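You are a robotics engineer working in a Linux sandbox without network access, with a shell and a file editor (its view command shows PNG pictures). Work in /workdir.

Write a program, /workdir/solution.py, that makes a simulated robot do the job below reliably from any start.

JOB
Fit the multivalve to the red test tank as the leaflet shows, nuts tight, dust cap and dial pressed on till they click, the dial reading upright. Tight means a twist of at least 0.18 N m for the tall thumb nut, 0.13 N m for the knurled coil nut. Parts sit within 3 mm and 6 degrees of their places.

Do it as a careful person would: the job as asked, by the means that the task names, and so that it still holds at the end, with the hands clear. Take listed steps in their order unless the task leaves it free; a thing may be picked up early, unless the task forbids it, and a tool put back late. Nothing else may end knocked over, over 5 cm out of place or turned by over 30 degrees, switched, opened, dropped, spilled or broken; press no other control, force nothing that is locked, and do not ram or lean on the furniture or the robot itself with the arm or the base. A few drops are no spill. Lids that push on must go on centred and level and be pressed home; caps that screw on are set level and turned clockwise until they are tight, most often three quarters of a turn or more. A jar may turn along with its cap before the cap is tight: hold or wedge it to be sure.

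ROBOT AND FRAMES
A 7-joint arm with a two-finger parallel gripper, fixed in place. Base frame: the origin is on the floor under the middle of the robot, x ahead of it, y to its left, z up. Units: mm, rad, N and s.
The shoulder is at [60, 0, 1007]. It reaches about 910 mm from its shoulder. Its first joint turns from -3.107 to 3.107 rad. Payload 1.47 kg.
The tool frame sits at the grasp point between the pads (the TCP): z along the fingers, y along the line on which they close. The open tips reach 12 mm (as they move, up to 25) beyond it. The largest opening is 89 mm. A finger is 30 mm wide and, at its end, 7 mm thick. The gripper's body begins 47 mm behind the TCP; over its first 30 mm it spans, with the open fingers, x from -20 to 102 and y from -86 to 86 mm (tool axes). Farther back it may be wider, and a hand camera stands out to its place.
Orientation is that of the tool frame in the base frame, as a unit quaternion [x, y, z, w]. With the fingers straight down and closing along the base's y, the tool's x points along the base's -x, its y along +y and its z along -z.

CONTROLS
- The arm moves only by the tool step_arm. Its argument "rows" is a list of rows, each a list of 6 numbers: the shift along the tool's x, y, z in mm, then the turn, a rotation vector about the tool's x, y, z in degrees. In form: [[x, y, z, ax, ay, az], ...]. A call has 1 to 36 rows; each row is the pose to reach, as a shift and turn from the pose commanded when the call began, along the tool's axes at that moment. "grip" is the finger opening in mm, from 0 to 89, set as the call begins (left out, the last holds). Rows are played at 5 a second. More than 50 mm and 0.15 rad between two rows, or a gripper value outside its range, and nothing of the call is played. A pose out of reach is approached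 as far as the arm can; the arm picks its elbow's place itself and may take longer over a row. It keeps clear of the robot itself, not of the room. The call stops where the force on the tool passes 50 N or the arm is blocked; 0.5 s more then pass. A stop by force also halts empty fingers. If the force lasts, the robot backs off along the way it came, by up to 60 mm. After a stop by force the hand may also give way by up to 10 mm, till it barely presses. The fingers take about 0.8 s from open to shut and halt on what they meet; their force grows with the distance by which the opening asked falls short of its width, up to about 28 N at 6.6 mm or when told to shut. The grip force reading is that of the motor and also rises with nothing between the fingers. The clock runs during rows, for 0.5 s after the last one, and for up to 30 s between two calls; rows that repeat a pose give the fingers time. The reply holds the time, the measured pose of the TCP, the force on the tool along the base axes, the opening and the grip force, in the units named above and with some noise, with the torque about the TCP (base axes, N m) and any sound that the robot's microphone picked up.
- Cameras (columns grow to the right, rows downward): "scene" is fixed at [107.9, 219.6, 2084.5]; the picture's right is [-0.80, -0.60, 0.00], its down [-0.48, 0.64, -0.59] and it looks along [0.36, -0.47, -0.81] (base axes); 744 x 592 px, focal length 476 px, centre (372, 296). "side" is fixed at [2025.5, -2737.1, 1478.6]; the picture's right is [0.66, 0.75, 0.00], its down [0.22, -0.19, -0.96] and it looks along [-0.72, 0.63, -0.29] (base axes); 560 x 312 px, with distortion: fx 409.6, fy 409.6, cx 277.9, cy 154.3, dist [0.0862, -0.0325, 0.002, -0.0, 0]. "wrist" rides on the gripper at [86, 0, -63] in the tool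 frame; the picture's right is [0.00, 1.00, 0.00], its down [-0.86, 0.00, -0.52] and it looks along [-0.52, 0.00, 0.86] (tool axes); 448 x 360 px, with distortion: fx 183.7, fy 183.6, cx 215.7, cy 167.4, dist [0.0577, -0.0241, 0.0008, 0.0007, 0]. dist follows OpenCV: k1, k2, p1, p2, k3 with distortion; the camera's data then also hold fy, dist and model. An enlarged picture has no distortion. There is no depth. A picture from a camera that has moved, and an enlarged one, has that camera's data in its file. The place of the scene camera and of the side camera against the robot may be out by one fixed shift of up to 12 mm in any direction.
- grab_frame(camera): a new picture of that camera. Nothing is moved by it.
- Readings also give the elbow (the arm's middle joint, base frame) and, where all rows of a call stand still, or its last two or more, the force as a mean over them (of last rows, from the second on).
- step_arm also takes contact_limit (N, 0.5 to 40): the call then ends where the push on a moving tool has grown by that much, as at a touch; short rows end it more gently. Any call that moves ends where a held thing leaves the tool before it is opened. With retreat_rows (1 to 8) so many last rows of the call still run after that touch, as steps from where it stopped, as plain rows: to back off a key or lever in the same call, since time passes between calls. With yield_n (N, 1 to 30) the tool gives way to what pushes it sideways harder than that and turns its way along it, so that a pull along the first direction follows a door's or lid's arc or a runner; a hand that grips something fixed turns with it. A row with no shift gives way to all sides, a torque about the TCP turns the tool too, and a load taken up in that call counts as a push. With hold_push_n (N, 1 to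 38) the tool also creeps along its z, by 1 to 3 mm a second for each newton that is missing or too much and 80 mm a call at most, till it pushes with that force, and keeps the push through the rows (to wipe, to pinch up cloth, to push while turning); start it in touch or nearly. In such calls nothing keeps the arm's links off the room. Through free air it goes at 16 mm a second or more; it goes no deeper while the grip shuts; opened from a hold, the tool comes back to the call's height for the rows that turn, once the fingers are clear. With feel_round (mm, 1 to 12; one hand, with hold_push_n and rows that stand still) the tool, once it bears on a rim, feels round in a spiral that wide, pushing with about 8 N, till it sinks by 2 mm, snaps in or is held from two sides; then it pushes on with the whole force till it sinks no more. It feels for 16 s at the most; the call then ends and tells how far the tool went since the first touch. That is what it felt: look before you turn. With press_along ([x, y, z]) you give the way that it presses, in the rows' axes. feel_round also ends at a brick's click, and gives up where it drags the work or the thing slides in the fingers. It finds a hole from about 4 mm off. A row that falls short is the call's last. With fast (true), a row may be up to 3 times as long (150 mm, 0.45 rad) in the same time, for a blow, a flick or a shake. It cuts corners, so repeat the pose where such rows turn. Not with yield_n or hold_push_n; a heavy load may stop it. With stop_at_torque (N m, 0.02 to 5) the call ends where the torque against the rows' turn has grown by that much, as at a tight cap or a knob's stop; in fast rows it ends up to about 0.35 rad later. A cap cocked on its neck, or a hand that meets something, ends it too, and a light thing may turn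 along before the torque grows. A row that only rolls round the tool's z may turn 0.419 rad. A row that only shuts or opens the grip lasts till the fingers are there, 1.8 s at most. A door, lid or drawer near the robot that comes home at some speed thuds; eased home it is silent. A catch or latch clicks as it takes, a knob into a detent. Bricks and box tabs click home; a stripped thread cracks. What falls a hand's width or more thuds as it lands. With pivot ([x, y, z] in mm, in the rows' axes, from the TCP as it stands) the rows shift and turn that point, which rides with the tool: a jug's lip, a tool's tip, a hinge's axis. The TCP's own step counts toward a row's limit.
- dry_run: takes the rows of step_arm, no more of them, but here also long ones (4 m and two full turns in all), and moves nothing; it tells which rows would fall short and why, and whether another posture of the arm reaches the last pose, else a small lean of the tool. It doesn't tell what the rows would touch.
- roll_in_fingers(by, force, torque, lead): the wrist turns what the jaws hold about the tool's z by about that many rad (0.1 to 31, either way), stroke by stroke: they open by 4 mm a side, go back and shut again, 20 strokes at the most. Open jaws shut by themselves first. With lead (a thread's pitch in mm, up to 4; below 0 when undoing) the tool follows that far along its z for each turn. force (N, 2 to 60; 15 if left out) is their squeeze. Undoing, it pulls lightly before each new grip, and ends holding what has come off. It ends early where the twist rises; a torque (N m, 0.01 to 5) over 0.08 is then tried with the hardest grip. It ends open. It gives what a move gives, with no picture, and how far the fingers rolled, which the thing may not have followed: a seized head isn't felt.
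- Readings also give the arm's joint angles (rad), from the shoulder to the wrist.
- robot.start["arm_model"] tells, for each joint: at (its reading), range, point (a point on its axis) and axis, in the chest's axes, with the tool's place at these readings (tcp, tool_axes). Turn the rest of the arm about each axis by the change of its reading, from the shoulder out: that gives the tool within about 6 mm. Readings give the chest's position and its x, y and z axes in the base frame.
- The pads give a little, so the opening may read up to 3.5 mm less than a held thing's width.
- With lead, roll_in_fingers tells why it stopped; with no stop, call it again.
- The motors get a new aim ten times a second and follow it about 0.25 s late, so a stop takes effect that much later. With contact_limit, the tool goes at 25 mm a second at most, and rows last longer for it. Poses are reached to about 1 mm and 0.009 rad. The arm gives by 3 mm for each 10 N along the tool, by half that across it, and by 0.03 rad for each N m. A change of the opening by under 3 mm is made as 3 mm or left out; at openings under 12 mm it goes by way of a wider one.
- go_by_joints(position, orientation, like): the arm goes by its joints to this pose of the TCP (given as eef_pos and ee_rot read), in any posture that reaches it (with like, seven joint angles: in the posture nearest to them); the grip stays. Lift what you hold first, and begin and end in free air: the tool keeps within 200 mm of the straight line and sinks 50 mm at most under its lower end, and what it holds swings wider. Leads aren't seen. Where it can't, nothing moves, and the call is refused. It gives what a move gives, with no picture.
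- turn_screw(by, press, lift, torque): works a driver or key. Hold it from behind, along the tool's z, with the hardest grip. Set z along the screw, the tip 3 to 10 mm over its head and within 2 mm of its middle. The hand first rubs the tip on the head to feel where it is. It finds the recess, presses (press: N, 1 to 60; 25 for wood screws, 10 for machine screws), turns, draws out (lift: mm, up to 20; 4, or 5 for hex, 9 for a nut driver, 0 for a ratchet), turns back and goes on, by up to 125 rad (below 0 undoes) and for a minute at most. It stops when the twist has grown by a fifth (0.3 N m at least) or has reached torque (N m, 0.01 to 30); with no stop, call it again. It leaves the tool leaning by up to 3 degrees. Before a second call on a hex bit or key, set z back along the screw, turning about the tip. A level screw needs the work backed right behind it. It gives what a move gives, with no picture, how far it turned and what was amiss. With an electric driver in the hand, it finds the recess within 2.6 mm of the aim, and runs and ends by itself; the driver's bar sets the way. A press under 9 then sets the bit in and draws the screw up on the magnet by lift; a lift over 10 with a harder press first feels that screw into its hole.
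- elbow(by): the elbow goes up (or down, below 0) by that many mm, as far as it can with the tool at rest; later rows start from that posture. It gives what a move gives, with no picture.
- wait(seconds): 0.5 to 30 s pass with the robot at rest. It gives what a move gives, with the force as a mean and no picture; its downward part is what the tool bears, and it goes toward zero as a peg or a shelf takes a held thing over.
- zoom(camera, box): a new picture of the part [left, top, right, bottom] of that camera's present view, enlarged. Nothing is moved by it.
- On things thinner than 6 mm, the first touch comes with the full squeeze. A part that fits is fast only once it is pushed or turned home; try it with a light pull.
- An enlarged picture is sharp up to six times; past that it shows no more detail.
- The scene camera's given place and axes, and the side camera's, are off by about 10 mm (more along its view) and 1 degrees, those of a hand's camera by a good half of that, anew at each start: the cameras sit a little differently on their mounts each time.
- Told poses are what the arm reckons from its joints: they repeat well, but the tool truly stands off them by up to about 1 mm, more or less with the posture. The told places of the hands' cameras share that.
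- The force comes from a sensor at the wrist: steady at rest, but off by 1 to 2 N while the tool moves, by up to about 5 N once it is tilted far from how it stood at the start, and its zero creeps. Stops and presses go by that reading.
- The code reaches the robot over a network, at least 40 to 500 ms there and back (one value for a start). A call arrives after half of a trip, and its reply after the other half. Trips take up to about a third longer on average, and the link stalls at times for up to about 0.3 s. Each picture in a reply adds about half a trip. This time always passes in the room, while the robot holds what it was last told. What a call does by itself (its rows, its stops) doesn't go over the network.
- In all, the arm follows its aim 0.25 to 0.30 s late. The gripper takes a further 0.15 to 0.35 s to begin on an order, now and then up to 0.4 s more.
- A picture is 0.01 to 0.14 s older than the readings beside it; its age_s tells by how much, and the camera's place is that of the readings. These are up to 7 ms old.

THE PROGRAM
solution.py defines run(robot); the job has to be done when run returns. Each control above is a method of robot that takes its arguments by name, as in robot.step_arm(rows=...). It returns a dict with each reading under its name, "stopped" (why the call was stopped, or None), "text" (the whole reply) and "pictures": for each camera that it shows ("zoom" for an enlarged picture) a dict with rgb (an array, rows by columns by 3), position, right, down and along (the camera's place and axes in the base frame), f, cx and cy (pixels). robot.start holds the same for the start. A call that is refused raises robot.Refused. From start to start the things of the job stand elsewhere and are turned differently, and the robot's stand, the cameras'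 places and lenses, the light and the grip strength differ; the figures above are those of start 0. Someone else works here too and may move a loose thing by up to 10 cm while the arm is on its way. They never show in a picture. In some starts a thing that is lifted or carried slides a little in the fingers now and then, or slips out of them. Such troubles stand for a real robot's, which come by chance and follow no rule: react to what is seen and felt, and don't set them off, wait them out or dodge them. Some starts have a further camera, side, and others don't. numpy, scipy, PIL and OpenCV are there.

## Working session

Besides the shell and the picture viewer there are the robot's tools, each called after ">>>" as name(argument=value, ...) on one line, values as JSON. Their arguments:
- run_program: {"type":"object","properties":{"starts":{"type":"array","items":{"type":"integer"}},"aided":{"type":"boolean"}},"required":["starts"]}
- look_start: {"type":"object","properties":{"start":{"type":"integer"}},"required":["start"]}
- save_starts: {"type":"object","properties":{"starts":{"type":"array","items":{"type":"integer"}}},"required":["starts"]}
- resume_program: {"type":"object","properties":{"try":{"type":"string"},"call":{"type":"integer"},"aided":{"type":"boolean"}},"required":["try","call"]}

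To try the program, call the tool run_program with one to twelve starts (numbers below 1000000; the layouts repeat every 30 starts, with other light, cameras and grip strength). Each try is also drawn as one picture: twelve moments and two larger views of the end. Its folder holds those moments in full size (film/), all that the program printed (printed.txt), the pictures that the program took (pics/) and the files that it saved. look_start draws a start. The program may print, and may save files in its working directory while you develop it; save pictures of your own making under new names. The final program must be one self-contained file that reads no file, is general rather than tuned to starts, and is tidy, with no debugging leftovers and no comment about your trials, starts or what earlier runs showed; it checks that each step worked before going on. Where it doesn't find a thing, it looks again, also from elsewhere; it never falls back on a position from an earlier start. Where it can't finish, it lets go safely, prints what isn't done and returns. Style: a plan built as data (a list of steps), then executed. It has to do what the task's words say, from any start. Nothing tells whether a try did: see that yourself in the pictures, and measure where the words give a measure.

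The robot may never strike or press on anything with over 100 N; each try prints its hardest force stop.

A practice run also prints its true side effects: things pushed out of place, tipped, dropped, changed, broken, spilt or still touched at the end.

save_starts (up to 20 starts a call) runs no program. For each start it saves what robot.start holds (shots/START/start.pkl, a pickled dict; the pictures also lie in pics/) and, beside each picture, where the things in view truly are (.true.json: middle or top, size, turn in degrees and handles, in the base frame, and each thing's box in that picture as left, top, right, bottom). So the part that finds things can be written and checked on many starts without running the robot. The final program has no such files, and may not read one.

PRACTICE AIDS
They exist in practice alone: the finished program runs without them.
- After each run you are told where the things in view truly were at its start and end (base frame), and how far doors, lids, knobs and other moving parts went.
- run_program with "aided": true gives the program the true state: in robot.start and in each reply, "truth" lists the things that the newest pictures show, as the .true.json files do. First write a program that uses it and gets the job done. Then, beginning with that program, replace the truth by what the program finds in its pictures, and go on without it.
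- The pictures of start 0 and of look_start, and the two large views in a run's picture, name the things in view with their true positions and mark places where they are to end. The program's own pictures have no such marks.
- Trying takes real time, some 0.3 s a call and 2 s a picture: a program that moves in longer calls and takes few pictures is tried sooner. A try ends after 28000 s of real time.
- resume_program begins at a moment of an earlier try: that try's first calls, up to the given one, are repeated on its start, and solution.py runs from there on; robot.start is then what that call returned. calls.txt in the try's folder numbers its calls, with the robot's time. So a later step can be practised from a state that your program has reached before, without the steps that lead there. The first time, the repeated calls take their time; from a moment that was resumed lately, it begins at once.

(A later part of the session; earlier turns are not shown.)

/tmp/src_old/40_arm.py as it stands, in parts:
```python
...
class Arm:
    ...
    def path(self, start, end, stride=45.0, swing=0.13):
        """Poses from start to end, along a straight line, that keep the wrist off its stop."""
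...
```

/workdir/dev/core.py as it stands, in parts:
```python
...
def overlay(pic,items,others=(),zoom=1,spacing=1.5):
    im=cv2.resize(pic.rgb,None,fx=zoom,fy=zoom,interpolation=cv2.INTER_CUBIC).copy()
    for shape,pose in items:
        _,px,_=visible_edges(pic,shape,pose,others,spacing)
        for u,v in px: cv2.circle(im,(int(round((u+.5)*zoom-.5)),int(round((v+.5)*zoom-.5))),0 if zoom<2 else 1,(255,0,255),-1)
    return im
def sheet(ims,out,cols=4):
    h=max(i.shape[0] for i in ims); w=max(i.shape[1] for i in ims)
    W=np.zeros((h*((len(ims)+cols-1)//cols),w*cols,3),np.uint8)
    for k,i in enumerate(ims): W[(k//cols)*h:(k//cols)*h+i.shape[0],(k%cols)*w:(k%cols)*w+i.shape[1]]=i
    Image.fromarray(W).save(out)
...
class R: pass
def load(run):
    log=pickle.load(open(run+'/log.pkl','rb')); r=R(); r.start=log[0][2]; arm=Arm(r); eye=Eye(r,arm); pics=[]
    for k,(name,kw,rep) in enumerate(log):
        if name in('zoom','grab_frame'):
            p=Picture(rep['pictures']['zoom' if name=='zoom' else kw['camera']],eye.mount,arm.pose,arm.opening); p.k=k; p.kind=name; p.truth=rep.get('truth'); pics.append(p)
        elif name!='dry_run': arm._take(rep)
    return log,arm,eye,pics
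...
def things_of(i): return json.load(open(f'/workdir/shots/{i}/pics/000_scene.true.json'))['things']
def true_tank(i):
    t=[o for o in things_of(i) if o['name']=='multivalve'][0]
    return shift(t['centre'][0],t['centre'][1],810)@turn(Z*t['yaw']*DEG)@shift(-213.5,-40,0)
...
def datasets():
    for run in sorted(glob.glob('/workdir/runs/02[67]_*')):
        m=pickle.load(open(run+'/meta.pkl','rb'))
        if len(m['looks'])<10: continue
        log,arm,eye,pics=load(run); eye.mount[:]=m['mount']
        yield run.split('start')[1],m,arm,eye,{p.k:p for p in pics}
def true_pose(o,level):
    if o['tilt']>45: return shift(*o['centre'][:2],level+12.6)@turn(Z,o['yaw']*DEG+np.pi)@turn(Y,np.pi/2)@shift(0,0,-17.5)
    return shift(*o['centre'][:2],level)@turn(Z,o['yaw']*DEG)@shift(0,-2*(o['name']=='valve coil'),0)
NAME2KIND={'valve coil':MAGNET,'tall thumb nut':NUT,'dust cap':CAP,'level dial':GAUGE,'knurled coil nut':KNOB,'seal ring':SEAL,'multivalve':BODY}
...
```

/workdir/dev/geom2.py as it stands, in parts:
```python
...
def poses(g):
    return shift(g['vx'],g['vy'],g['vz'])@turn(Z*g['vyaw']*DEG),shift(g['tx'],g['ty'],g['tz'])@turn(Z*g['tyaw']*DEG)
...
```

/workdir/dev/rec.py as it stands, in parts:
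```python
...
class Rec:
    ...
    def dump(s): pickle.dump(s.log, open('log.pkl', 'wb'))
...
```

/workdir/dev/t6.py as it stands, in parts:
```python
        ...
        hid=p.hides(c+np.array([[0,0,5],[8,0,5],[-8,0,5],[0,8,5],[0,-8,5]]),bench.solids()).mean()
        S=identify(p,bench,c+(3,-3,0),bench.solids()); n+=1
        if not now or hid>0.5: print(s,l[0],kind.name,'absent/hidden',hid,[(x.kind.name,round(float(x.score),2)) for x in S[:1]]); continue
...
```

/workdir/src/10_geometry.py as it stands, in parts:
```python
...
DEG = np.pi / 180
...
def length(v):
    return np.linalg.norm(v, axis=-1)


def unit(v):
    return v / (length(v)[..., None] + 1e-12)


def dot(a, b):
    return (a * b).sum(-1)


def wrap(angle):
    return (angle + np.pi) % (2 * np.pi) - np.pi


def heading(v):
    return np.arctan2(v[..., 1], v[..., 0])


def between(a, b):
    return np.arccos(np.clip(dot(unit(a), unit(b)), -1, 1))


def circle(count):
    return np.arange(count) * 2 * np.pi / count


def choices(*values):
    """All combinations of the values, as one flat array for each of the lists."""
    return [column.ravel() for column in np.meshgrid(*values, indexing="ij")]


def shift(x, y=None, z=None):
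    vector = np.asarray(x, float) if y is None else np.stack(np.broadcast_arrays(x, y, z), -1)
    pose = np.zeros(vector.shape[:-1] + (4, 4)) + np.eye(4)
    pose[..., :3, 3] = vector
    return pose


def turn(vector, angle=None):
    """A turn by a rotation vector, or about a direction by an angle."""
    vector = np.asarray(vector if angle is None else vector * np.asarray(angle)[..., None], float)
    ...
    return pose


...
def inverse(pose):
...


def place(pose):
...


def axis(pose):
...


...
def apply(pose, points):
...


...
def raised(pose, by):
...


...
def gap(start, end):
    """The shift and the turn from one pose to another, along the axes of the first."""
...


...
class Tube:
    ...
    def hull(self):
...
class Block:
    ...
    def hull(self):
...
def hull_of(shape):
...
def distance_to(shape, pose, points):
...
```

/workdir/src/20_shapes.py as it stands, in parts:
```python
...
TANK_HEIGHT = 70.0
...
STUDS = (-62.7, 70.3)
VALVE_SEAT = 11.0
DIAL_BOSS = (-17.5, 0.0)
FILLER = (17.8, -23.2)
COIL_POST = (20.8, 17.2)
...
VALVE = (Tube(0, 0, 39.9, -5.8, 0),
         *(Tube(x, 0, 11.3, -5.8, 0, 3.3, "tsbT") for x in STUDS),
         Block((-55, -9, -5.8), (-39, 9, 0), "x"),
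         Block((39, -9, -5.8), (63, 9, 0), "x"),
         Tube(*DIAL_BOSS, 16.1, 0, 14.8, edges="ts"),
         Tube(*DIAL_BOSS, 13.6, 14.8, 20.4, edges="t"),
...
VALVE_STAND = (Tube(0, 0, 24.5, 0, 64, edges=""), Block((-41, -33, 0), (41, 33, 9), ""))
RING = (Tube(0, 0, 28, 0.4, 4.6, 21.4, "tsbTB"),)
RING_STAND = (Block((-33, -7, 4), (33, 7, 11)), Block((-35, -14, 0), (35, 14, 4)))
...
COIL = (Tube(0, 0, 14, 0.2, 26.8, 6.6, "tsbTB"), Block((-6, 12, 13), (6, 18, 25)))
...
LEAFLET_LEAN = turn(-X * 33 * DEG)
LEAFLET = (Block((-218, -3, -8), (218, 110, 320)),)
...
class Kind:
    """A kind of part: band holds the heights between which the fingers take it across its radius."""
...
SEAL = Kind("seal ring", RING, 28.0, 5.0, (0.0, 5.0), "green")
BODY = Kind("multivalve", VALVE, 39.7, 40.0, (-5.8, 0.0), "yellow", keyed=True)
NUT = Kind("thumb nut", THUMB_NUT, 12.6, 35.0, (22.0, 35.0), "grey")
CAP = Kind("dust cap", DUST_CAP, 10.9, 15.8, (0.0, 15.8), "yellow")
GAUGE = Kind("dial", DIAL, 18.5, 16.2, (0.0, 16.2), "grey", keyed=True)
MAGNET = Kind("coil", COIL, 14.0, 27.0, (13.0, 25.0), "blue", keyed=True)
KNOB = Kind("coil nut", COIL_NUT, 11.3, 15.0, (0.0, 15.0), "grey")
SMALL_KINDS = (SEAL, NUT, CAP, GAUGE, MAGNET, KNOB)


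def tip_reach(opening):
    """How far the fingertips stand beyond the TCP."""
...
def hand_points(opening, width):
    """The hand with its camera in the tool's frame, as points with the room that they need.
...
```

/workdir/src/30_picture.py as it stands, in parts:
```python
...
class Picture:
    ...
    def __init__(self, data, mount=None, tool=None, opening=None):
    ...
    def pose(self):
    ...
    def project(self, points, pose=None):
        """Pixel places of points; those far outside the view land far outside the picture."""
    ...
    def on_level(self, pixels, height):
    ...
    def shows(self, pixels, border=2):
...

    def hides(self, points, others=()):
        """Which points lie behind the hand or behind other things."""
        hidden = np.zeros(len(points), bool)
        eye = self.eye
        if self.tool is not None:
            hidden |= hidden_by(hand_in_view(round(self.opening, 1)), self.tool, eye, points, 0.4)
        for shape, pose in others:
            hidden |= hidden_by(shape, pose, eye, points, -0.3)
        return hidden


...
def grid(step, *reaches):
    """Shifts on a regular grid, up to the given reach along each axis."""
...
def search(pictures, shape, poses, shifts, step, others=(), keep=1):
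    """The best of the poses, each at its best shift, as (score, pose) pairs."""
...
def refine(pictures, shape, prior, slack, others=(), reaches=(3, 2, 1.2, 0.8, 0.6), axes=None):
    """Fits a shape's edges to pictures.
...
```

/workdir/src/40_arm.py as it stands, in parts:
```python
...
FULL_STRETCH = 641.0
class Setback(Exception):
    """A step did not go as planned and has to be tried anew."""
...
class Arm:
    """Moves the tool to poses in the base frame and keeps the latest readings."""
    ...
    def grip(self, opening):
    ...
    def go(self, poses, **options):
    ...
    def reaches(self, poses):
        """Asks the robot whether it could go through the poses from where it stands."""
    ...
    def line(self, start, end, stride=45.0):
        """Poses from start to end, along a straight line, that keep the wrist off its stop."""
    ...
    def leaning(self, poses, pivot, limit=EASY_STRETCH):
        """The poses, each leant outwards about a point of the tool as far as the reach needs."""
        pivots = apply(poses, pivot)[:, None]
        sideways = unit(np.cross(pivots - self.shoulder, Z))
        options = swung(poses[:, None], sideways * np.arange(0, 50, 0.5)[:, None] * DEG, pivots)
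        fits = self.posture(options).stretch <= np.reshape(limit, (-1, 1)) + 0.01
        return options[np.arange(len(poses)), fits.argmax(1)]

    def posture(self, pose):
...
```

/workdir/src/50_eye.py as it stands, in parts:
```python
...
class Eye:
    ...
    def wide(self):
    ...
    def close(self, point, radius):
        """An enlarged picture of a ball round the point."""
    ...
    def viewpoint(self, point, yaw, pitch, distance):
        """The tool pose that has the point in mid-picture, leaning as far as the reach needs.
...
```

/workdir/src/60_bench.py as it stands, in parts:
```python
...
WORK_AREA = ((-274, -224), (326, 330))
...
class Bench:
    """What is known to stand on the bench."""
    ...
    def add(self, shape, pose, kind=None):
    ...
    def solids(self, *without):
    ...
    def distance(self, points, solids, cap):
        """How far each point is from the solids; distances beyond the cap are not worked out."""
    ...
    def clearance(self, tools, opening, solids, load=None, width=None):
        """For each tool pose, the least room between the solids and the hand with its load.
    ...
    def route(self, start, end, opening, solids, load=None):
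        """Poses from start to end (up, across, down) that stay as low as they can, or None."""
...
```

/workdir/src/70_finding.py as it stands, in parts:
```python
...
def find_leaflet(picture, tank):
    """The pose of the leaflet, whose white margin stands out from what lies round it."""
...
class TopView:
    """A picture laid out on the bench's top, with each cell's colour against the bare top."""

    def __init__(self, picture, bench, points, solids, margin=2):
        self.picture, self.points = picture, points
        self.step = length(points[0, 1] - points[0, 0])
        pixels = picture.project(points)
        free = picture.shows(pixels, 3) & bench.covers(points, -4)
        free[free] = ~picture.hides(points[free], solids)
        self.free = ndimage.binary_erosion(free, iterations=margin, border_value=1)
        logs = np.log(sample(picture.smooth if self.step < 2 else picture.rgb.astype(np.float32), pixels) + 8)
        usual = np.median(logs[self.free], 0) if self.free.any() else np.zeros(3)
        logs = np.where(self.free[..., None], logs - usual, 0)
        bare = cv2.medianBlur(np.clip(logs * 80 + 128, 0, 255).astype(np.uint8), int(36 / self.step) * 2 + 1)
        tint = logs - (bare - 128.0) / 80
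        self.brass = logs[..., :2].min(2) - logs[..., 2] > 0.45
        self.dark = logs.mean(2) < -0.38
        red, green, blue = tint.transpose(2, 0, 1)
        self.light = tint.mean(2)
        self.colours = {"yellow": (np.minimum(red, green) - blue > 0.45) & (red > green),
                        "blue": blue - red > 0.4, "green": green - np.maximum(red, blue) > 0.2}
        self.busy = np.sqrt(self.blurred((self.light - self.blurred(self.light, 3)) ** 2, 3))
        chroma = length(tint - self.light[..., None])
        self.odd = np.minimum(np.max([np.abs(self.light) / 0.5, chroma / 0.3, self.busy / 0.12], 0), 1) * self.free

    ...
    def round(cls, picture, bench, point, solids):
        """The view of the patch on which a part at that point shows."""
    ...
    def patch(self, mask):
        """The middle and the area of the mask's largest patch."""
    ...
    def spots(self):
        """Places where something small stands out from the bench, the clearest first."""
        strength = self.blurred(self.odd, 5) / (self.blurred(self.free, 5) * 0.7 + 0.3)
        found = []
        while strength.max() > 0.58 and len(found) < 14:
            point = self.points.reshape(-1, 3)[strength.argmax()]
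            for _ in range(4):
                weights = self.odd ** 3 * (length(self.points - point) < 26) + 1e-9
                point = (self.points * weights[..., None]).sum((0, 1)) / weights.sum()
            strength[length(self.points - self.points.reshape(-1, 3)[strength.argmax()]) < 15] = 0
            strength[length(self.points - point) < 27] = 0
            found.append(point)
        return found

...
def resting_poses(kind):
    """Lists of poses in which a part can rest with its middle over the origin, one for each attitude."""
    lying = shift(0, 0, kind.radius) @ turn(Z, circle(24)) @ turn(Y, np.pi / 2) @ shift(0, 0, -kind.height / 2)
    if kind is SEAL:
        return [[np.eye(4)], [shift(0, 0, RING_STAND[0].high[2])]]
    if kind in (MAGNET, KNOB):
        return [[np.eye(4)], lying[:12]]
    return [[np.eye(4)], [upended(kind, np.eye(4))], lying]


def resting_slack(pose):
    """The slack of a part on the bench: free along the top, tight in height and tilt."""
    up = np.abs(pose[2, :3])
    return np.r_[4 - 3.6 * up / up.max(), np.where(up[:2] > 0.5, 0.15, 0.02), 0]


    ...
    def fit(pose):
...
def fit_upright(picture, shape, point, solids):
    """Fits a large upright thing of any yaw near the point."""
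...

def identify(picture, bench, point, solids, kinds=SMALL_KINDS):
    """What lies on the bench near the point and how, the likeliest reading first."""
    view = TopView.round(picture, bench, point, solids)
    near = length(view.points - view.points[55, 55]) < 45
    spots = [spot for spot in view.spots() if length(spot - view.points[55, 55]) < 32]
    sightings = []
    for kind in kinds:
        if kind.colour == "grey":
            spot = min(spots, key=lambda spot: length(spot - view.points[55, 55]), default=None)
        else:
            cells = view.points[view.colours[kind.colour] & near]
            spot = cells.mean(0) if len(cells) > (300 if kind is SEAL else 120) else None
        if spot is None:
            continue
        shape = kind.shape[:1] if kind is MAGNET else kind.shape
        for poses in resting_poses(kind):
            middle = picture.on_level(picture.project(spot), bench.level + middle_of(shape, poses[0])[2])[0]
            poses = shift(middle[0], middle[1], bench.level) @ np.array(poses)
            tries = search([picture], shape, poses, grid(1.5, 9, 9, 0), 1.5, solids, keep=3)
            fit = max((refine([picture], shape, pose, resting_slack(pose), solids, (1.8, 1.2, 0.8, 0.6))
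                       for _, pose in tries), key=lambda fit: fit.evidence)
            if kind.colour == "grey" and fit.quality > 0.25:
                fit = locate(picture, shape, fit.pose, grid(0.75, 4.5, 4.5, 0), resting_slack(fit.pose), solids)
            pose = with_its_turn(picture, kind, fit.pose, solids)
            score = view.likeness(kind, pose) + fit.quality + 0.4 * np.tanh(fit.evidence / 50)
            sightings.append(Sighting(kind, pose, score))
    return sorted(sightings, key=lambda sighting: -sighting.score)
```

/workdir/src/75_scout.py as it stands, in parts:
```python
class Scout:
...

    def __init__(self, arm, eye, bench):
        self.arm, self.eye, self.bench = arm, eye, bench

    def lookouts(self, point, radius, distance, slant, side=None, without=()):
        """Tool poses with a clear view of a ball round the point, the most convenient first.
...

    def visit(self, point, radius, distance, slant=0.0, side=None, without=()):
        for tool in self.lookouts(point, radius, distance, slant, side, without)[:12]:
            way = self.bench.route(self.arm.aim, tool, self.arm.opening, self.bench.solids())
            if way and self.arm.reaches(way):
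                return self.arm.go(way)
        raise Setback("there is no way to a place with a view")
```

View /tmp/a.png

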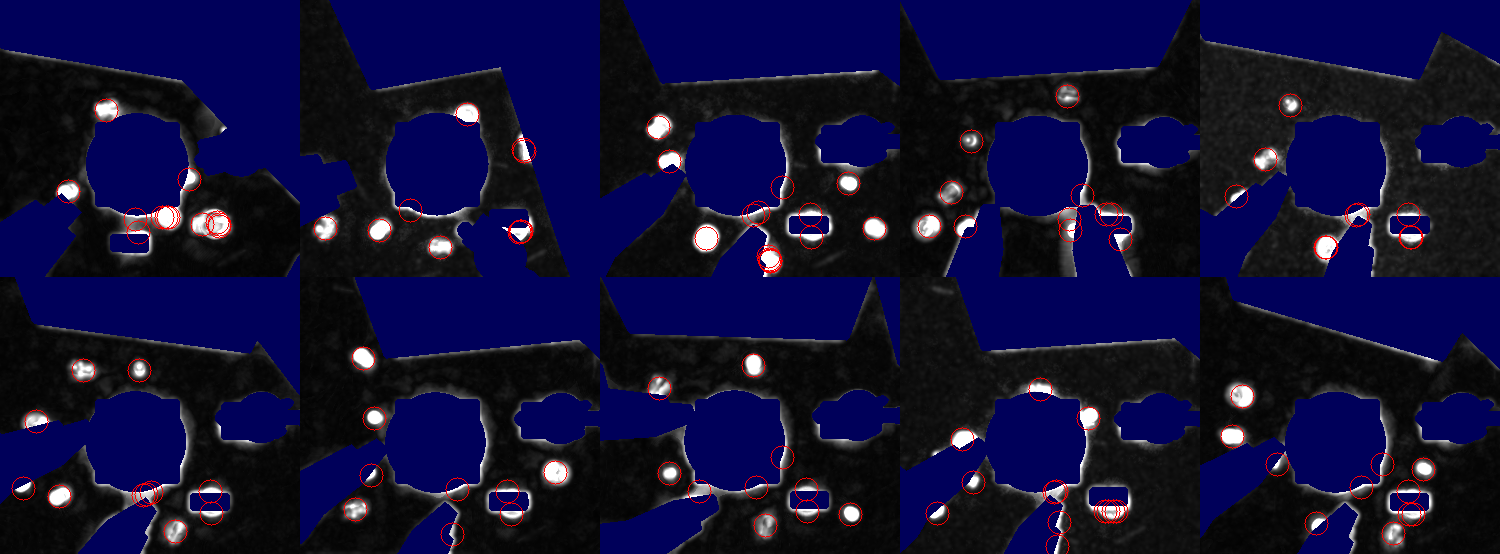

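```bash
cd /workdir && python3 - <<'E'
p='src/20_shapes.py'; s=open(p).read()
s=s.replace('''SMALL_KINDS = (SEAL, NUT, CAP, GAUGE, MAGNET, KNOB)
''','''HOLDER = Kind("ring stand", RING_STAND, 38.0, 11.0, (0.0, 0.0), "grey")
SMALL_KINDS = (SEAL, NUT, CAP, GAUGE, MAGNET, KNOB)
''')
open(p,'w').write(s)
p='src/30_picture.py'; s=open(p).read()
s=s.replace('''    def hides(self, points, others=()):
        """Which points lie behind the hand or behind other things."""''','''    def hides(self, points, others=(), grow=0.4):
        """Which points lie behind the hand, taken larger by grow, or behind other things."""''')
s=s.replace("self.tool, eye, points, 0.4)","self.tool, eye, points, grow)")
open(p,'w').write(s)
p='src/70_finding.py'; s=open(p).read()
s=s.replace("def __init__(self, picture, bench, points, solids, margin=2):","def __init__(self, picture, bench, points, solids):")
s=s.replace("free[free] = ~picture.hides(points[free], solids)","free[free] = ~picture.hides(points[free], solids, 2.0)")
s=s.replace("iterations=margin,","iterations=2,")
s=s.replace('''        self.dark = logs.mean(2) < -0.38
''','')
s=s.replace('''            found.append(point)
''','''            if all(length(point - other) > 12 for other in found):
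                found.append(point)
''')
s=s.replace('''    if kind is SEAL:
        return [[np.eye(4)], [shift(0, 0, RING_STAND[0].high[2])]]
''','''    if kind is SEAL:
        return [[np.eye(4)], [shift(0, 0, HOLDER.height)]]
    if kind is HOLDER:
        return [turn(Z, circle(40)[:20])]
''')
s=s.replace("def identify(picture, bench, point, solids, kinds=SMALL_KINDS):","def identify(picture, bench, point, solids, kinds):")
s=s.replace("tries = search([picture], shape, poses, grid(1.5, 9, 9, 0), 1.5, solids, keep=3)","""step = 2.5 if kind is HOLDER else 1.5
            tries = search([picture], shape, poses, grid(step, 6 * step, 6 * step, 0), step, solids, keep=3)""")
s=s.replace("fit = max((refine([picture], shape, pose, resting_slack(pose), solids, (1.8, 1.2, 0.8, 0.6))","fit = max((refine([picture], shape, pose, resting_slack(kind, pose), solids, (1.2 * step, 1.2, 0.8, 0.6))")
s=s.replace("grid(0.75, 4.5, 4.5, 0), resting_slack(fit.pose), solids)","grid(0.75, 4.5, 4.5, 0), resting_slack(kind, fit.pose), solids)")
s=s.replace('''def resting_slack(pose):''','''def resting_slack(kind, pose):''')
s=s.replace("np.where(up[:2] > 0.5, 0.15, 0.02), 0]","np.where(up[:2] > 0.5, 0.15, 0.02), 0.08 * (kind in (BODY, HOLDER))]")
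open(p,'w').write(s)
E
cat > dev/t8.py <<'E'
import sys; sys.path.insert(0,'/workdir/dev')
from core import *
ims=[]
for s,m,arm,eye,P in datasets():
    if s in('2','9'): continue
    bench=Bench(arm,m['tank']); bench.add(LEAFLET,m['leaflet']); tank=m['tank']
    L={l[0]:P[l[1]] for l in m['looks']}
    p=L['ring far']; c=apply(tank,(147,-112,-57))
    S=identify(p,bench,c,bench.solids(),SMALL_KINDS+(HOLDER,))
    print(s,[(x.kind.name,round(float(x.score),2),int(place(x.pose)[2]-bench.level)) for x in S[:3]],end=' | ')
    H=identify(p,bench,place(S[0].pose),bench.solids()+[(RING,S[0].pose)],(HOLDER,))
    print([(round(float(x.score),2),gap(tank,x.pose)[[0,1,5]]) for x in H])
    ims.append(overlay(p,[(RING,S[0].pose)]+[(RING_STAND,x.pose) for x in H]))
sheet(ims,'/tmp/a.png',4)
E
python3 dev/t8.py; sed -i 's/S=identify(p,bench,c+(3,-3,0),bench.solids())/S=identify(p,bench,c+(3,-3,0),bench.solids(),SMALL_KINDS+(HOLDER,))/' dev/t6.py; python3 dev/t6.py top | tail -12
```

```text
1 [('seal ring', 1.74, 11), ('seal ring', 1.3, 0), ('ring stand', 1.04, 0)] | [(1.6, array([ 145.  , -120.38,    3.14]))]
10 [('seal ring', 0.85, 0), ('dial', 0.74, 18), ('seal ring', 0.72, 11)] | [(1.46, array([ 149.15, -120.29,    3.14]))]
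17 [('seal ring', 1.75, 11), ('seal ring', 1.39, 0), ('ring stand', 1.02, 0)] | [(1.56, array([ 146.17, -120.09,    3.14]))]
18 [('seal ring', 1.75, 11), ('seal ring', 1.3, 0), ('ring stand', 1.07, 0)] | [(1.64, array([ 144.29, -119.82,    3.14]))]
3 [('seal ring', 1.76, 11), ('seal ring', 1.4, 0), ('ring stand', 0.99, 0)] | [(1.54, array([ 144.51, -119.16,    3.14]))]
5 [('seal ring', 1.79, 11), ('seal ring', 1.43, 0), ('ring stand', 1.01, 0)] | [(1.5, array([ 145.08, -118.34,    0.  ]))]
7 [('seal ring', 1.75, 11), ('seal ring', 1.41, 0), ('ring stand', 1.0, 0)] | [(1.54, array([ 144.11, -120.44,   -0.  ]))]
8 [('seal ring', 1.75, 11), ('seal ring', 1.41, 0), ('ring stand', 0.96, 0)] | [(1.52, array([ 145.8 , -120.1 ,    3.14]))]
1 top coil BAD hid 0.0 [('coil', -1, 2.11), ('coil', 0, 1.4), ('thumb nut', 1, 0.07)] [ 0.33 -0.7  26.97  0.   -3.14  0.  ]
thumb nut 20 score min/med 1.7 1.88 margin [0.39 0.45 0.53] pos 2.1 yaw 0.0
dust cap 10 score min/med 2.09 2.18 margin [0.44 0.45 0.46] pos 2.2 yaw 0.0
coil 9 score min/med 2.04 2.19 margin [0.65 0.67 0.67] pos 2.3 yaw 1.0
coil nut 10 score min/med 1.72 1.81 margin [0.32 0.32 0.37] pos 2.0 yaw 0.0
dial 10 score min/med 1.65 1.97 margin [0.6  0.65 0.77] pos 3.0 yaw 1.5
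1.3331844766934713
```

```bash
cd /workdir && python3 - <<'E'
p='src/75_scout.py'; s=open(p).read()
s=s.replace('''    def __init__(self, arm, eye, bench):
        self.arm, self.eye, self.bench = arm, eye, bench
''','''    def __init__(self, arm, eye, bench, wanted):
        self.arm, self.eye, self.bench = arm, eye, bench
        self.wanted = list(wanted)
        x, y = np.meshgrid(*(np.arange(low, high, 2.0) for low, high in zip(*WORK_AREA)))
        self.cells = apply(bench.tank, np.stack([x, y, 0 * x - TANK_HEIGHT], -1))
        self.seen = np.zeros(x.shape, bool)
        self.focus = place(bench.tank)
''')
a=s.index('    def visit')
s=s[:a]+'''    def visit(self, point, radius, distance, slant=0.0, side=None, without=()):
        """Goes to a place with a view of the point; tells whether there was a way."""
        return any(self.bench.travel(tool) for tool in self.lookouts(point, radius, distance, slant, side, without)[:12])

    def overview(self):
        """Looks over the whole work place from high above."""
        arm, bench = self.arm, self.bench
        arm.grip(0)
        arm.go(arm.line(arm.aim, self.eye.viewpoint(apply(bench.tank, (0, -20, -TANK_HEIGHT)), 0, 26 * DEG, 420)))
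        picture = self.eye.wide()
        bench.add(LEAFLET, find_leaflet(picture, bench.tank))
        self.take_stock(picture)

    def missing(self):
        return {kind for kind in self.wanted if self.wanted.count(kind) > len(self.bench.parts([kind]))}

    def forget(self, point):
        """Something is gone from the point, so its surroundings have to be seen anew."""
        self.focus = point
        self.seen &= length(self.cells - point) > 200

    def top_view(self, picture):
        return TopView(picture, self.bench, self.cells, self.bench.solids(*self.bench.parts()))

    def take_stock(self, picture):
        """Strikes off the parts that a wide picture shows to be gone, and examines what is new in it."""
        bench = self.bench
        view = self.top_view(picture)
        if BODY in self.missing() and self.note_valve(view):
            view = self.top_view(picture)
        rays = self.cells - picture.eye
        sharp = view.free & (length(rays) < 620) & (unit(rays)[..., 2] < -0.6)
        for part in bench.parts():
            cells = view.covered(part.shape, part.pose, -1)
            if (cells & sharp).sum() > 0.6 * cells.sum() and view.odd[cells & sharp].mean() < 0.3:
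                bench.things.remove(part)
                self.forget(part.middle)
        self.seen |= sharp
        for spot in view.spots():
            point = picture.on_level(picture.project(spot), bench.level + 10)[0]
            known = any(distance_to(thing.shape, thing.pose, point) < 8 for thing in bench.things if thing.kind)
            if not known and (self.missing() or length(point - self.focus) < 100) and not self.examine(point):
                self.seen &= length(self.cells - spot) > 18

    def note_valve(self, view):
        """Lists the valve and its stand, if the view shows them."""
        bench, picture = self.bench, view.picture
        spot, area = view.patch(view.brass)
        if area < 2500:
            return False
        point = picture.on_level(picture.project(spot), bench.level + TANK_HEIGHT)[0]
        fit = fit_upright(self.eye.close(point, 105), VALVE, point, bench.solids())
        if fit.quality > 0.42:
            bench.add(VALVE, fit.pose, BODY)
            bench.add(VALVE_STAND, raised(fit.pose, -TANK_HEIGHT))
        return fit.quality > 0.42

    def examine(self, point):
        """Lists anew what lies at the point, from an enlarged picture; returns it, if it is made out."""
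        bench = self.bench
        picture = self.eye.close(point, 42)
        bench.things = [thing for thing in bench.things
                        if thing.kind not in SMALL_KINDS or length(thing.middle - point) > 20]
        kinds = [kind for kind in SMALL_KINDS if kind in self.wanted]
        for _ in range(2):
            stand = [] if bench.parts([HOLDER]) else [HOLDER]
            sightings = identify(picture, bench, point, bench.solids(), kinds + stand)
            if not sightings or sightings[0].score < 1.3:
                break
            thing = bench.add(sightings[0].kind.shape, sightings[0].pose, sightings[0].kind)
            if thing.kind is not SEAL:
                return thing if kinds else bench.things[-2]
            kinds, point = [], thing.middle
        return None if kinds else bench.things[-1]

    def search(self):
        """Looks at the unseen patches of the bench until no part is missing."""
        bench = self.bench
        flat = self.cells.reshape(-1, 3)
        while self.missing():
            taken = bench.distance(flat + 8 * Z, bench.solids(), 10).reshape(self.seen.shape) < 6
            unseen = (~self.seen & ~taken).astype(np.float32)
            worth = ((cv2.GaussianBlur(unseen, (0, 0), 3) > 0.6) * np.sqrt(cv2.GaussianBlur(unseen, (0, 0), 15))
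                     * np.exp(-length(self.cells - self.focus) / 100))
            if worth.max() == 0:
                return
            point = flat[worth.argmax()]
            if self.visit(point, 70, 250):
                self.take_stock(self.eye.wide())
            self.seen |= length(self.cells - point) < 45

    def inspect(self, part):
        """Looks at a part and its neighbours from close by; returns it as it lies now, if it is there."""
        bench, kind, self.focus = self.bench, part.kind, part.middle
        if not self.visit(part.middle, *((90, 230) if kind is BODY else (36, 170)), without=[part]):
            raise Setback(f"there is no way to look at the {kind.name}")
        picture = self.eye.wide()
        self.take_stock(picture)
        for other in bench.parts():
            rim = apply(other.pose, hull_of(other.shape))
            shown = picture.shows(picture.project(rim)) & ~picture.hides(rim, bench.solids(other))
            if other is part or (length(other.middle - part.middle) < 85 and shown.mean() > 0.85):
                self.examine(other.middle)
        part = next((other for other in bench.parts([kind]) if length(other.middle - self.focus) < 30), None)
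        if part and (kind is MAGNET or (kind in (CAP, GAUGE) and abs(axis(part.pose)[2]) < 0.5)):
            side = heading(part.pose[:3, 1] if abs(axis(part.pose)[2]) > 0.5 else axis(part.pose))
            if self.visit(part.middle, 36, 150, 40 * DEG, side, without=[part]):
                part = self.examine(part.middle)
        return part if part and part.kind is kind else None

    def find(self, kind):
        """A loose part of the kind, freshly measured."""
        for _ in range(5):
            self.arm.grip(0)
            self.search()
            parts = self.bench.parts([kind])
            if not parts:
                self.seen[:] = False
            elif part := self.inspect(parts[0]):
                return part
            else:
                self.forget(parts[0].middle)
        raise Setback(f"the {kind.name} was not found")


'''
open(p,'w').write(s)

p='src/60_bench.py'; s=open(p).read()
s=s.rstrip('\n')+'''

    def travel(self, end, load=None):
        """Takes the hand to a pose; tells whether there was a way."""
        way = self.route(self.arm.aim, end, self.arm.opening, self.solids(), load)
        if not way or not self.arm.reaches(way):
            return False
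        self.arm.go(way)
        return True


'''
open(p,'w').write(s)
E
cat > src/80_planner.py <<'E'
# ---------------------------------------------------------------- choosing grasps

SPINS = turn(Z, circle(24))
RING_WALL = (21.3, 12.0)
REGRASP_COST = 5.0


@dataclass
class Grasps:
    """Ways to take a part, by sort (rows) and by spin about its axis (columns).

    tools holds the tool's poses in the part's frame; final marks those that can mount it.
    """
    tools: np.ndarray
    widths: np.ndarray
    costs: np.ndarray
    final: np.ndarray


def grasp_family(frames, widths, costs, final, tilt, along, depth):
    """Grasps that close along the frames' y, with the frames' origin at along and depth on the pads."""
    widths = np.broadcast_to(widths, (len(tilt), len(SPINS)))
    tips = np.array([tip_reach(width) for width in widths[0]])
    tools = frames @ turn(Y, tilt)[:, None] @ shift(-along[:, None], 0, depth[:, None] - tips)
    return tools, widths, np.broadcast_to(costs, widths.shape), np.broadcast_to(final[:, None], widths.shape)


@lru_cache(maxsize=None)
def grasps_of(kind):
    level = SPINS @ turn(X, np.pi)
    if kind is SEAL:
        zero = np.zeros(1)
        frames = raised(level, 1.7) @ shift(0, RING_WALL[0], 0)
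        return Grasps(*grasp_family(frames, RING_WALL[1], 0.0, zero == 0, zero, zero, zero))

    tilt, along, depth = choices(wrap(circle(48)), (-10, -5, 0, 5, 10), (4.5, 6, 8, 10, 13, 17, 22.5))
    band = np.linspace(-0.5, 0.5, 21) * np.ptp(kind.band)
    across, back = along[:, None] + np.outer(np.sin(tilt), band), depth[:, None] + np.outer(np.cos(tilt), band)
    covered = ((np.abs(across) < 13.5) & (back > 2.3) & (back < 36)).mean(1) * np.ptp(kind.band)
    share = np.minimum(covered / min(np.ptp(kind.band), 11.0), 1)
    tilt, along, depth, share = (values[share > 0.7] for values in (tilt, along, depth, share))
    costs = (3 * (1 - share) + (along / 16) ** 2)[:, None]
    frames, widths = raised(level, np.mean(kind.band)), 2 * kind.radius
    if kind is MAGNET:
        sides = apply(inverse(frames), hull_of(COIL))[..., 1]
        frames, widths = frames @ shift(0, (sides.max(1) + sides.min(1)) / 2, 0), np.ptp(sides, axis=1)
        costs = costs + np.select([np.abs(SPINS[:, 0, 0]) > 0.99, np.abs(SPINS[:, 0, 0]) < 0.3], [0, 1], 7)
    final = (np.abs(tilt) + np.abs(along) < 0.01) if kind in (NUT, KNOB) else np.abs(tilt) < 60 * DEG
    families = [grasp_family(frames, widths, costs, final, tilt, along, depth)]
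    if kind is not BODY:
        along, depth = choices((-8.0, -4.0, 0.0, 4.0, 8.0), (3.5, 7.0))
        frames = raised(SPINS, kind.height / 2) @ turn(X, np.pi / 2)
        families.append(grasp_family(frames, kind.height, 1 + (along[:, None] / 10) ** 2, depth < 0, 0 * along, along, depth))
    return Grasps(*(np.concatenate(values) for values in zip(*families)))


@dataclass
class Station:
    """A pose for a part, with the height of the straight stroke into it and out of it.

    At a threaded seat the fingers will sweep all round, and the hand may lean a little to reach it.
    """
    pose: np.ndarray
    stroke: float = 28.0
    final: bool = False
    threaded: bool = False


@dataclass
class Move:
    """A grasp (the tool's pose in the part's frame) and the station to which it takes the part."""
    grasp: np.ndarray
    width: float
    station: Station


class Planner:
    """Finds grasps that suit both the place where a part lies and the place where it is to go."""

    def __init__(self, arm, bench):
        self.arm, self.bench = arm, bench

    def within_reach(self, tools, station):
        """The tool poses, leant about the station's axis at the stroke's end where a thread needs that."""
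        if not station.threaded:
            return tools
        high = raised(tools.reshape(-1, 4, 4), station.stroke)
        pivots = apply(inverse(tools.reshape(-1, 4, 4)), place(station.pose)[None])[:, 0]
        return raised(self.arm.leaning(high, pivots, FULL_STRETCH - 2), -station.stroke).reshape(tools.shape)

    def rate(self, tools, widths, station, solids, wanted=True):
        """Costs of tool poses (sorts by spins) at a station; infinite where a pose is not possible."""
        lean = between(axis(tools), -Z)
        usable = wanted & (lean < 58 * DEG)
        tools, lean = self.within_reach(tools[usable], station), lean[usable]
        widths = np.broadcast_to(widths, usable.shape)[usable].round()
        strain = (0.5 * (self.arm.posture(tools).strain + self.arm.posture(raised(tools, station.stroke)).strain)
                  + (lean / (40 * DEG)) ** 2 + (tools[:, 2, 1] / 0.25) ** 2)
        if station.threaded:
            extra = between(axis(tools), -Z) / DEG
            strain += np.where(extra < 5.1, (extra / 2) ** 2, np.inf)
        crowding = np.zeros(len(tools))
        for width in np.unique(widths):
            chosen = np.flatnonzero(np.isfinite(strain) & (widths == width))
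            opening = min(width + (12 if station.threaded else 6), 89)
            for batch in np.array_split(chosen, len(chosen) // 500 + 1) if len(chosen) else ():
                room, height = self.bench.clearance(tools[batch], opening, solids, width=width)
                crowding[batch] = np.where((room > 1.2) & (height > 1.4),
                                           5 * np.exp(-np.abs(room) / 2.5) + 3 * np.exp(-np.abs(height) / 1.2), np.inf)
        costs = np.stack([np.full(usable.shape, np.inf), np.zeros(usable.shape)])
        costs[:, usable] = strain, crowding
        return costs[0] + (costs[1].max(-1, keepdims=True) if station.threaded else costs[1])

    def costs_at(self, part, station, wanted=True):
        grasps = grasps_of(part.kind)
        wanted = wanted & (grasps.final | (not station.final))
        return self.rate(station.pose @ grasps.tools, grasps.widths, station, self.bench.solids(part), wanted)

    def clear_of_itself(self, part, costs):
        """The costs, without the grasps in which the open hand would meet the part itself."""
        grasps, costs = grasps_of(part.kind), costs.copy()
        body = hand_points(89, 89)
        for sort, spin in np.argwhere(np.isfinite(costs)) if part.kind is BODY else ():
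            if (distance_to(part.shape, inverse(grasps.tools[sort, spin]), body[:, :3]) - body[:, 3]).min() < 2.5:
                costs[sort, spin] = np.inf
        return costs

    def free_spots(self, point, *without):
        """A few free places on the bench within easy reach, those near the point first."""
        bench = self.bench
        x, y = choices(*(np.arange(low + 55, high - 55, 12.0) for low, high in zip(*WORK_AREA)))
        spots = apply(bench.tank, np.c_[x, y, 0 * x - TANK_HEIGHT])[y < 130]
        room = bench.distance(spots + 10 * Z, bench.solids(*without), 90)
        cost = (length(spots - point) / 150 + length(spots - place(bench.tank)) / 300 + ((90 - room) / 28) ** 2
                + ((length((spots - self.arm.shoulder)[:, :2]) - 500) / 130) ** 2 + np.where(room > 38, 0, np.inf))
        for _ in range(3):
            if np.isfinite(cost.min()):
                yield spots[cost.argmin()]
                cost[length(spots - spots[cost.argmin()]) < 60] = np.inf

    def moves(self, part, goal):
        """Moves that take the part to the goal or to a better place for taking it anew, the best first."""
        kind, grasps = part.kind, grasps_of(part.kind)
        start = Station(part.pose, 70.0 if kind is BODY else 28.0)
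        here = self.clear_of_itself(part, self.costs_at(part, start) + grasps.costs)
        there = self.costs_at(part, goal)
        options = [(here + (there if kind.keyed else there.min(1, keepdims=True)), goal)]
        sorts = np.isfinite(here).any(1, keepdims=True)

        def add(station, onward):
            costs = self.costs_at(part, station, sorts).min(1, keepdims=True)
            options.append((here + costs + REGRASP_COST + onward, station))

        def best():
            return min(costs.min() for costs, _ in options)

        from_upright = (there + grasps.costs).min() + 1
        for spot in self.free_spots(part.middle, part) if kind is not BODY else ():
            if best() < from_upright + REGRASP_COST + 7:
                break
            upright = Station(shift(spot))
            add(upright, from_upright)
            if kind is SEAL or best() < from_upright + 2 * REGRASP_COST + 9:
                continue
            slanted = np.abs(np.abs(axis(grasps.tools)[..., 2]) - 0.7) < 0.15
            standing = self.costs_at(part, upright, slanted).min(1, keepdims=True) + grasps.costs
            lying = [Station(shift(spot) @ pose) for pose in resting_poses(kind)[-1][::2]]
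            onward = [(self.costs_at(part, station, np.isfinite(standing)) + standing).min() for station in lying]
            for k in np.argsort(onward)[:3]:
                add(lying[k], onward[k] + REGRASP_COST + from_upright)
        while np.isfinite(best()):
            costs, station = min(options, key=lambda option: option[0].min())
            index = np.unravel_index(costs.argmin(), costs.shape)
            yield Move(grasps.tools[index], grasps.widths[index], station)
            costs[dot(grasps.tools[..., :3, :3], grasps.tools[index][:3, :3]).sum(-1) > 1 + 2 * np.cos(17 * DEG)] = np.inf


E
python3 - <<'E'
p='/workdir/src/40_arm.py'; s=open(p).read()
s=s.replace('''        pivots = apply(poses, pivot)[:, None]
''','''        pivots = (place(poses) + dot(poses[:, :3, :3], np.asarray(pivot)[..., None, :]))[:, None]
''')
open(p,'w').write(s)
p='/workdir/src/70_finding.py'; s=open(p).read()
s=s.replace('''        return [[np.eye(4)], lying[:12]]
''','''        return [[np.eye(4)], lying]
''')
open(p,'w').write(s)
E
python3 - <<'E'
import json,pickle
t=json.load(open('/workdir/shots/7/pics/000_scene.true.json'))
print([ (o['name'],o['centre'],o['yaw'],o.get('tilt')) for o in t['things']])
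E
```

```text
[('seal ring', [585.0, 370.0, 753.0], 0.0, 0), ('multivalve', [654.0, 530.0, 799.0], 0.0, 0), ('valve coil', [541.0, 538.0, 754.0], -171.0, 0), ('tall thumb nut', [447.0, 591.0, 753.0], -1.0, 90), ('tall thumb nut', [305.0, 419.0, 753.0], -22.0, 90), ('dust cap', [243.0, 356.0, 748.0], -147.0, 0), ('level dial', [300.0, 488.0, 748.0], 7.0, 0), ('knurled coil nut', [252.0, 458.0, 747.0], 91.0, 0)]
```

```bash
cd /workdir && cat > src/99_plan.py <<'E'
# ---------------------------------------------------------------- the plan

@dataclass(frozen=True)
class Step:
    """One step of the leaflet.

    seat is the part's place in the valve's frame. entry is the height over the seat at which the part
    first meets what it goes on, rest the height at which it stays until it is pressed or screwed home.
    """
    name: str
    kind: Kind
    seat: tuple
    entry: float
    rest: float
    click: bool = False
    twist: float = 0.0


PLAN = (
    Step("seal ring round the collar", SEAL, (0, 0, -VALVE_SEAT), entry=4.0, rest=3.0),
    Step("multivalve on the studs", BODY, (0, 0, 0), entry=54.0, rest=0.0),
    Step("first thumb nut tight", NUT, (STUDS[0], 0, 0), entry=7.0, rest=5.3, twist=0.18),
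    Step("second thumb nut tight", NUT, (STUDS[1], 0, 0), entry=7.0, rest=5.3, twist=0.18),
    Step("dust cap clicked on", CAP, (*FILLER, 11.0), entry=9.5, rest=1.2, click=True),
    Step("dial clicked on upright", GAUGE, (*DIAL_BOSS, 14.8), entry=5.6, rest=1.2, click=True),
    Step("coil on its post", MAGNET, (*COIL_POST, 6.5), entry=33.5, rest=0.4),
    Step("coil nut tight", KNOB, (*COIL_POST, 33.5), entry=6.5, rest=5.5, twist=0.13),
)


def station_of(step, valve):
    seat = valve @ shift(step.seat)
    if step.twist:
        return Station(seat, step.entry + 3, final=True, threaded=True)
    return Station(raised(seat, step.rest), step.entry + 8 - step.rest, final=True)


E
cat > dev/t9.py <<'E'
import sys; sys.path.insert(0,'/workdir/dev')
from core import *
import time
LEAF={s:inverse(m['tank'])@m['leaflet'] for s,m,_,_,_ in datasets()} if not os.path.exists('/tmp/leaf.pkl') else pickle.load(open('/tmp/leaf.pkl','rb'))
pickle.dump(LEAF,open('/tmp/leaf.pkl','wb'))
def world(i):
    r=R(); r.start=pickle.load(open(f'/workdir/shots/{i}/start.pkl','rb')); arm=Arm(r); tank=true_tank(i)
    bench=Bench(arm,tank); bench.add(LEAFLET,tank@LEAF.get(str(i),shift(45,150,-70)@LEAFLET_LEAN))
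    bench.add(VALVE,tank@shift(211.5,40,0),BODY); bench.add(VALVE_STAND,tank@shift(211.5,40,-70)); bench.add(RING_STAND,tank@shift(145,-120,-70),HOLDER)
    for o in things_of(i):
        k=NAME2KIND.get(o['name'])
        if k is SEAL: bench.add(RING,shift(*o['centre'][:2],751),SEAL)
        elif k and k is not BODY: bench.add(k.shape,true_pose(o,740),k)
    return arm,bench
if __name__=='__main__':
  for i in map(int,sys.argv[1:]):
    arm,bench=world(i); pl=Planner(arm,bench); valve=raised(bench.tank,11); out=[]; t0=time.time()
    for step in PLAN:
        ps=bench.parts([step.kind])
        if not ps: out.append('-'); continue
        part=ps[0]; goal=station_of(step,valve); txt=step.kind.name[:6]+':'
        for _ in range(4):
            m=next(pl.moves(part,goal),None)
            if m is None: txt+=' NONE'; break
            tool=part.pose@m.grasp; txt+=' %d'%(between(axis(tool),-Z)/DEG)+('e' if abs(m.grasp[2,1])>.9 else '')
            if m.station is goal:
                txt+='G'
                if goal.threaded: txt+='%.0f/%.1f'%(place(m.grasp)[2]-tip_reach(m.width),between(axis(pl.within_reach((goal.pose@m.grasp)[None],goal))[0],-Z)/DEG)
                break
            txt+='S' if axis(m.station.pose)[2]>.9 else 'L'; part.pose=m.station.pose
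        part.pose=valve@shift(step.seat); part.kind=None; out.append(txt)
    print(i,' | '.join(out),'%.0fs'%(time.time()-t0),flush=True)
E
(python3 dev/t9.py 0 1 2 3 4 5 6 7 8 9 > /tmp/o1 2>&1 &) ; sleep 20; python3 dev/t9.py 10 11 12 13 14 15 16 17 18 19 > /tmp/o2 2>&1; sleep 15; cat /tmp/o1 /tmp/o2
```

```text
0 seal r: 0G | multiv: 45G | thumb : NONE | thumb : 0L 37S 0G12/2.5 | dust c: 0G | dial: 0G | coil: 7G | coil n: 0G3/0.0 23s
1 seal r: 0G | multiv: 22G | thumb : 0L 37S 0G24/0.0 | thumb : 37S 0G20/0.0 | dust c: 7G | dial: 0G | coil: 22G | coil n: 7S 0G3/0.0 55s
2 seal r: 0G | multiv: 37G | thumb : 15eL 52S 0G24/0.0 | thumb : 7L 37S 0G12/1.5 | dust c: 0G | dial: 0S 0G | coil: 15G | coil n: NONE 43s
3 seal r: 0G | multiv: 22G | thumb : 0L 52S 0G24/0.0 | thumb : 0L 52S 0G20/0.0 | dust c: 0G | dial: 15G | coil: 0G | coil n: 0G3/0.0 50s
4 seal r: 0G | multiv: 15G | thumb : 0L 52S 0G24/0.0 | thumb : NONE | dust c: 0G | dial: 22S 0G | coil: 0G | coil n: 0G3/0.0 75s
5 seal r: 0G | multiv: 7G | thumb : 0L 37S 0G24/0.0 | thumb : 0L 37S 0G20/0.0 | dust c: 0G | dial: 0G | coil: 0G | coil n: 0G3/0.0 43s
6 seal r: 0G | multiv: 30G | thumb : 0L 37S 0G24/0.0 | thumb : 0L 37S 0G20/0.0 | dust c: 0G | dial: 0G | coil: 0G | - 46s
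7 seal r: 0G | multiv: 30G | thumb : NONE | thumb : 37S 0G20/0.0 | dust c: 0G | dial: 0G | coil: NONE | coil n: 0G3/0.0 39s
8 seal r: 0G | multiv: 45G | thumb : 7L 37S 0G24/0.0 | thumb : 37S 0G12/2.5 | dust c: 0G | dial: 0G | coil: 7G | coil n: 15S 0G3/0.0 41s
9 seal r: 0G | multiv: 7G | thumb : 15L 52S 0G24/0.0 | thumb : 52S 0G20/0.0 | dust c: 0G | dial: 0S 0G | coil: 0G | coil n: 0G3/0.0 56s
10 seal r: 0G | multiv: 0G | thumb : 7L 37S 0G24/0.0 | thumb : 52S 0G20/0.0 | dust c: 0G | dial: 0G | coil: 0G | coil n: 0G3/0.0 69s
11 seal r: 0G | multiv: 22G | thumb : 7L 52S 0G24/0.0 | thumb : 0L 37S 0G20/0.0 | dust c: 0G | dial: 0G | coil: 7G | coil n: 0G3/0.0 37s
12 seal r: 0G | multiv: 7G | thumb : 0L 37S 0G24/0.0 | thumb : 37S 0G20/0.0 | dust c: 15G | dial: 0G | coil: 0G | coil n: 0G3/0.0 63s
13 seal r: 0G | multiv: 15G | thumb : 37S 0G24/0.0 | thumb : 15L 37S 0G20/0.0 | dust c: 0G | dial: 0G | coil: 15G | coil n: 0G3/0.0 65s
14 seal r: 0G | multiv: 0G | thumb : 15eL 52S 0G24/0.0 | thumb : 0L 37S 0G20/0.0 | dust c: 0G | dial: NONE | coil: 0G | coil n: 7S 0G3/0.0 52s
15 seal r: 0G | multiv: 37G | thumb : 0L 37S 0G24/0.0 | thumb : 37S 0G18/0.0 | dust c: 0G | dial: 0G | coil: 0G | coil n: 0G3/0.0 48s
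16 seal r: 0G | multiv: 15G | thumb : 37S 0G24/0.0 | thumb : 0L 37S 0G20/0.0 | dust c: 0G | dial: 0G | coil: 0G | coil n: 0G3/0.0 67s
17 seal r: 0G | multiv: 22G | thumb : 0L 37S 0G24/0.0 | thumb : 0L 52S 0G20/0.0 | dust c: 0G | dial: 0G | coil: 7G | coil n: 0G3/0.0 54s
18 seal r: 0G | multiv: 37G | thumb : 37S 0G24/0.0 | thumb : 0L 37S 0G12/0.0 | dust c: 0G | dial: 0G | coil: 0G | coil n: 15S 0G3/0.0 24s
19 seal r: 0G | multiv: 22G | thumb : NONE | thumb : 0L 52S 0G20/0.0 | dust c: 0G | dial: 0G | coil: 0G | coil n: 0G3/0.0 29s
```

```bash
cd /workdir && cat > dev/t10.py <<'E'
import sys; sys.path.insert(0,'/workdir/dev')
from t9 import *
ims=[]
for i in map(int,sys.argv[1:]):
    arm,bench=world(i); im=np.full((500,560,3),255,np.uint8); T=inverse(bench.tank)
    def px(p): q=apply(T,p); return np.c_[260+q[...,0].ravel(),250-q[...,1].ravel()].round().astype(np.int32)
    for t in bench.things:
        for so in t.shape:
            cv2.polylines(im,[cv2.convexHull(px(apply(t.pose,so.hull())))],True,(200,0,0) if t.kind else (0,0,0),1)
    s=px(arm.shoulder)[0]
    for r in (600,700,750): cv2.circle(im,tuple(map(int,s)),r,(0,150,0),1)
    cv2.putText(im,str(i),(5,20),0,.7,(0,0,255),2); ims.append(im)
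sheet(ims,'/tmp/a.png',3)
E
python3 dev/t10.py 0 2 4 7 14 19
```

```text
(no output)
```

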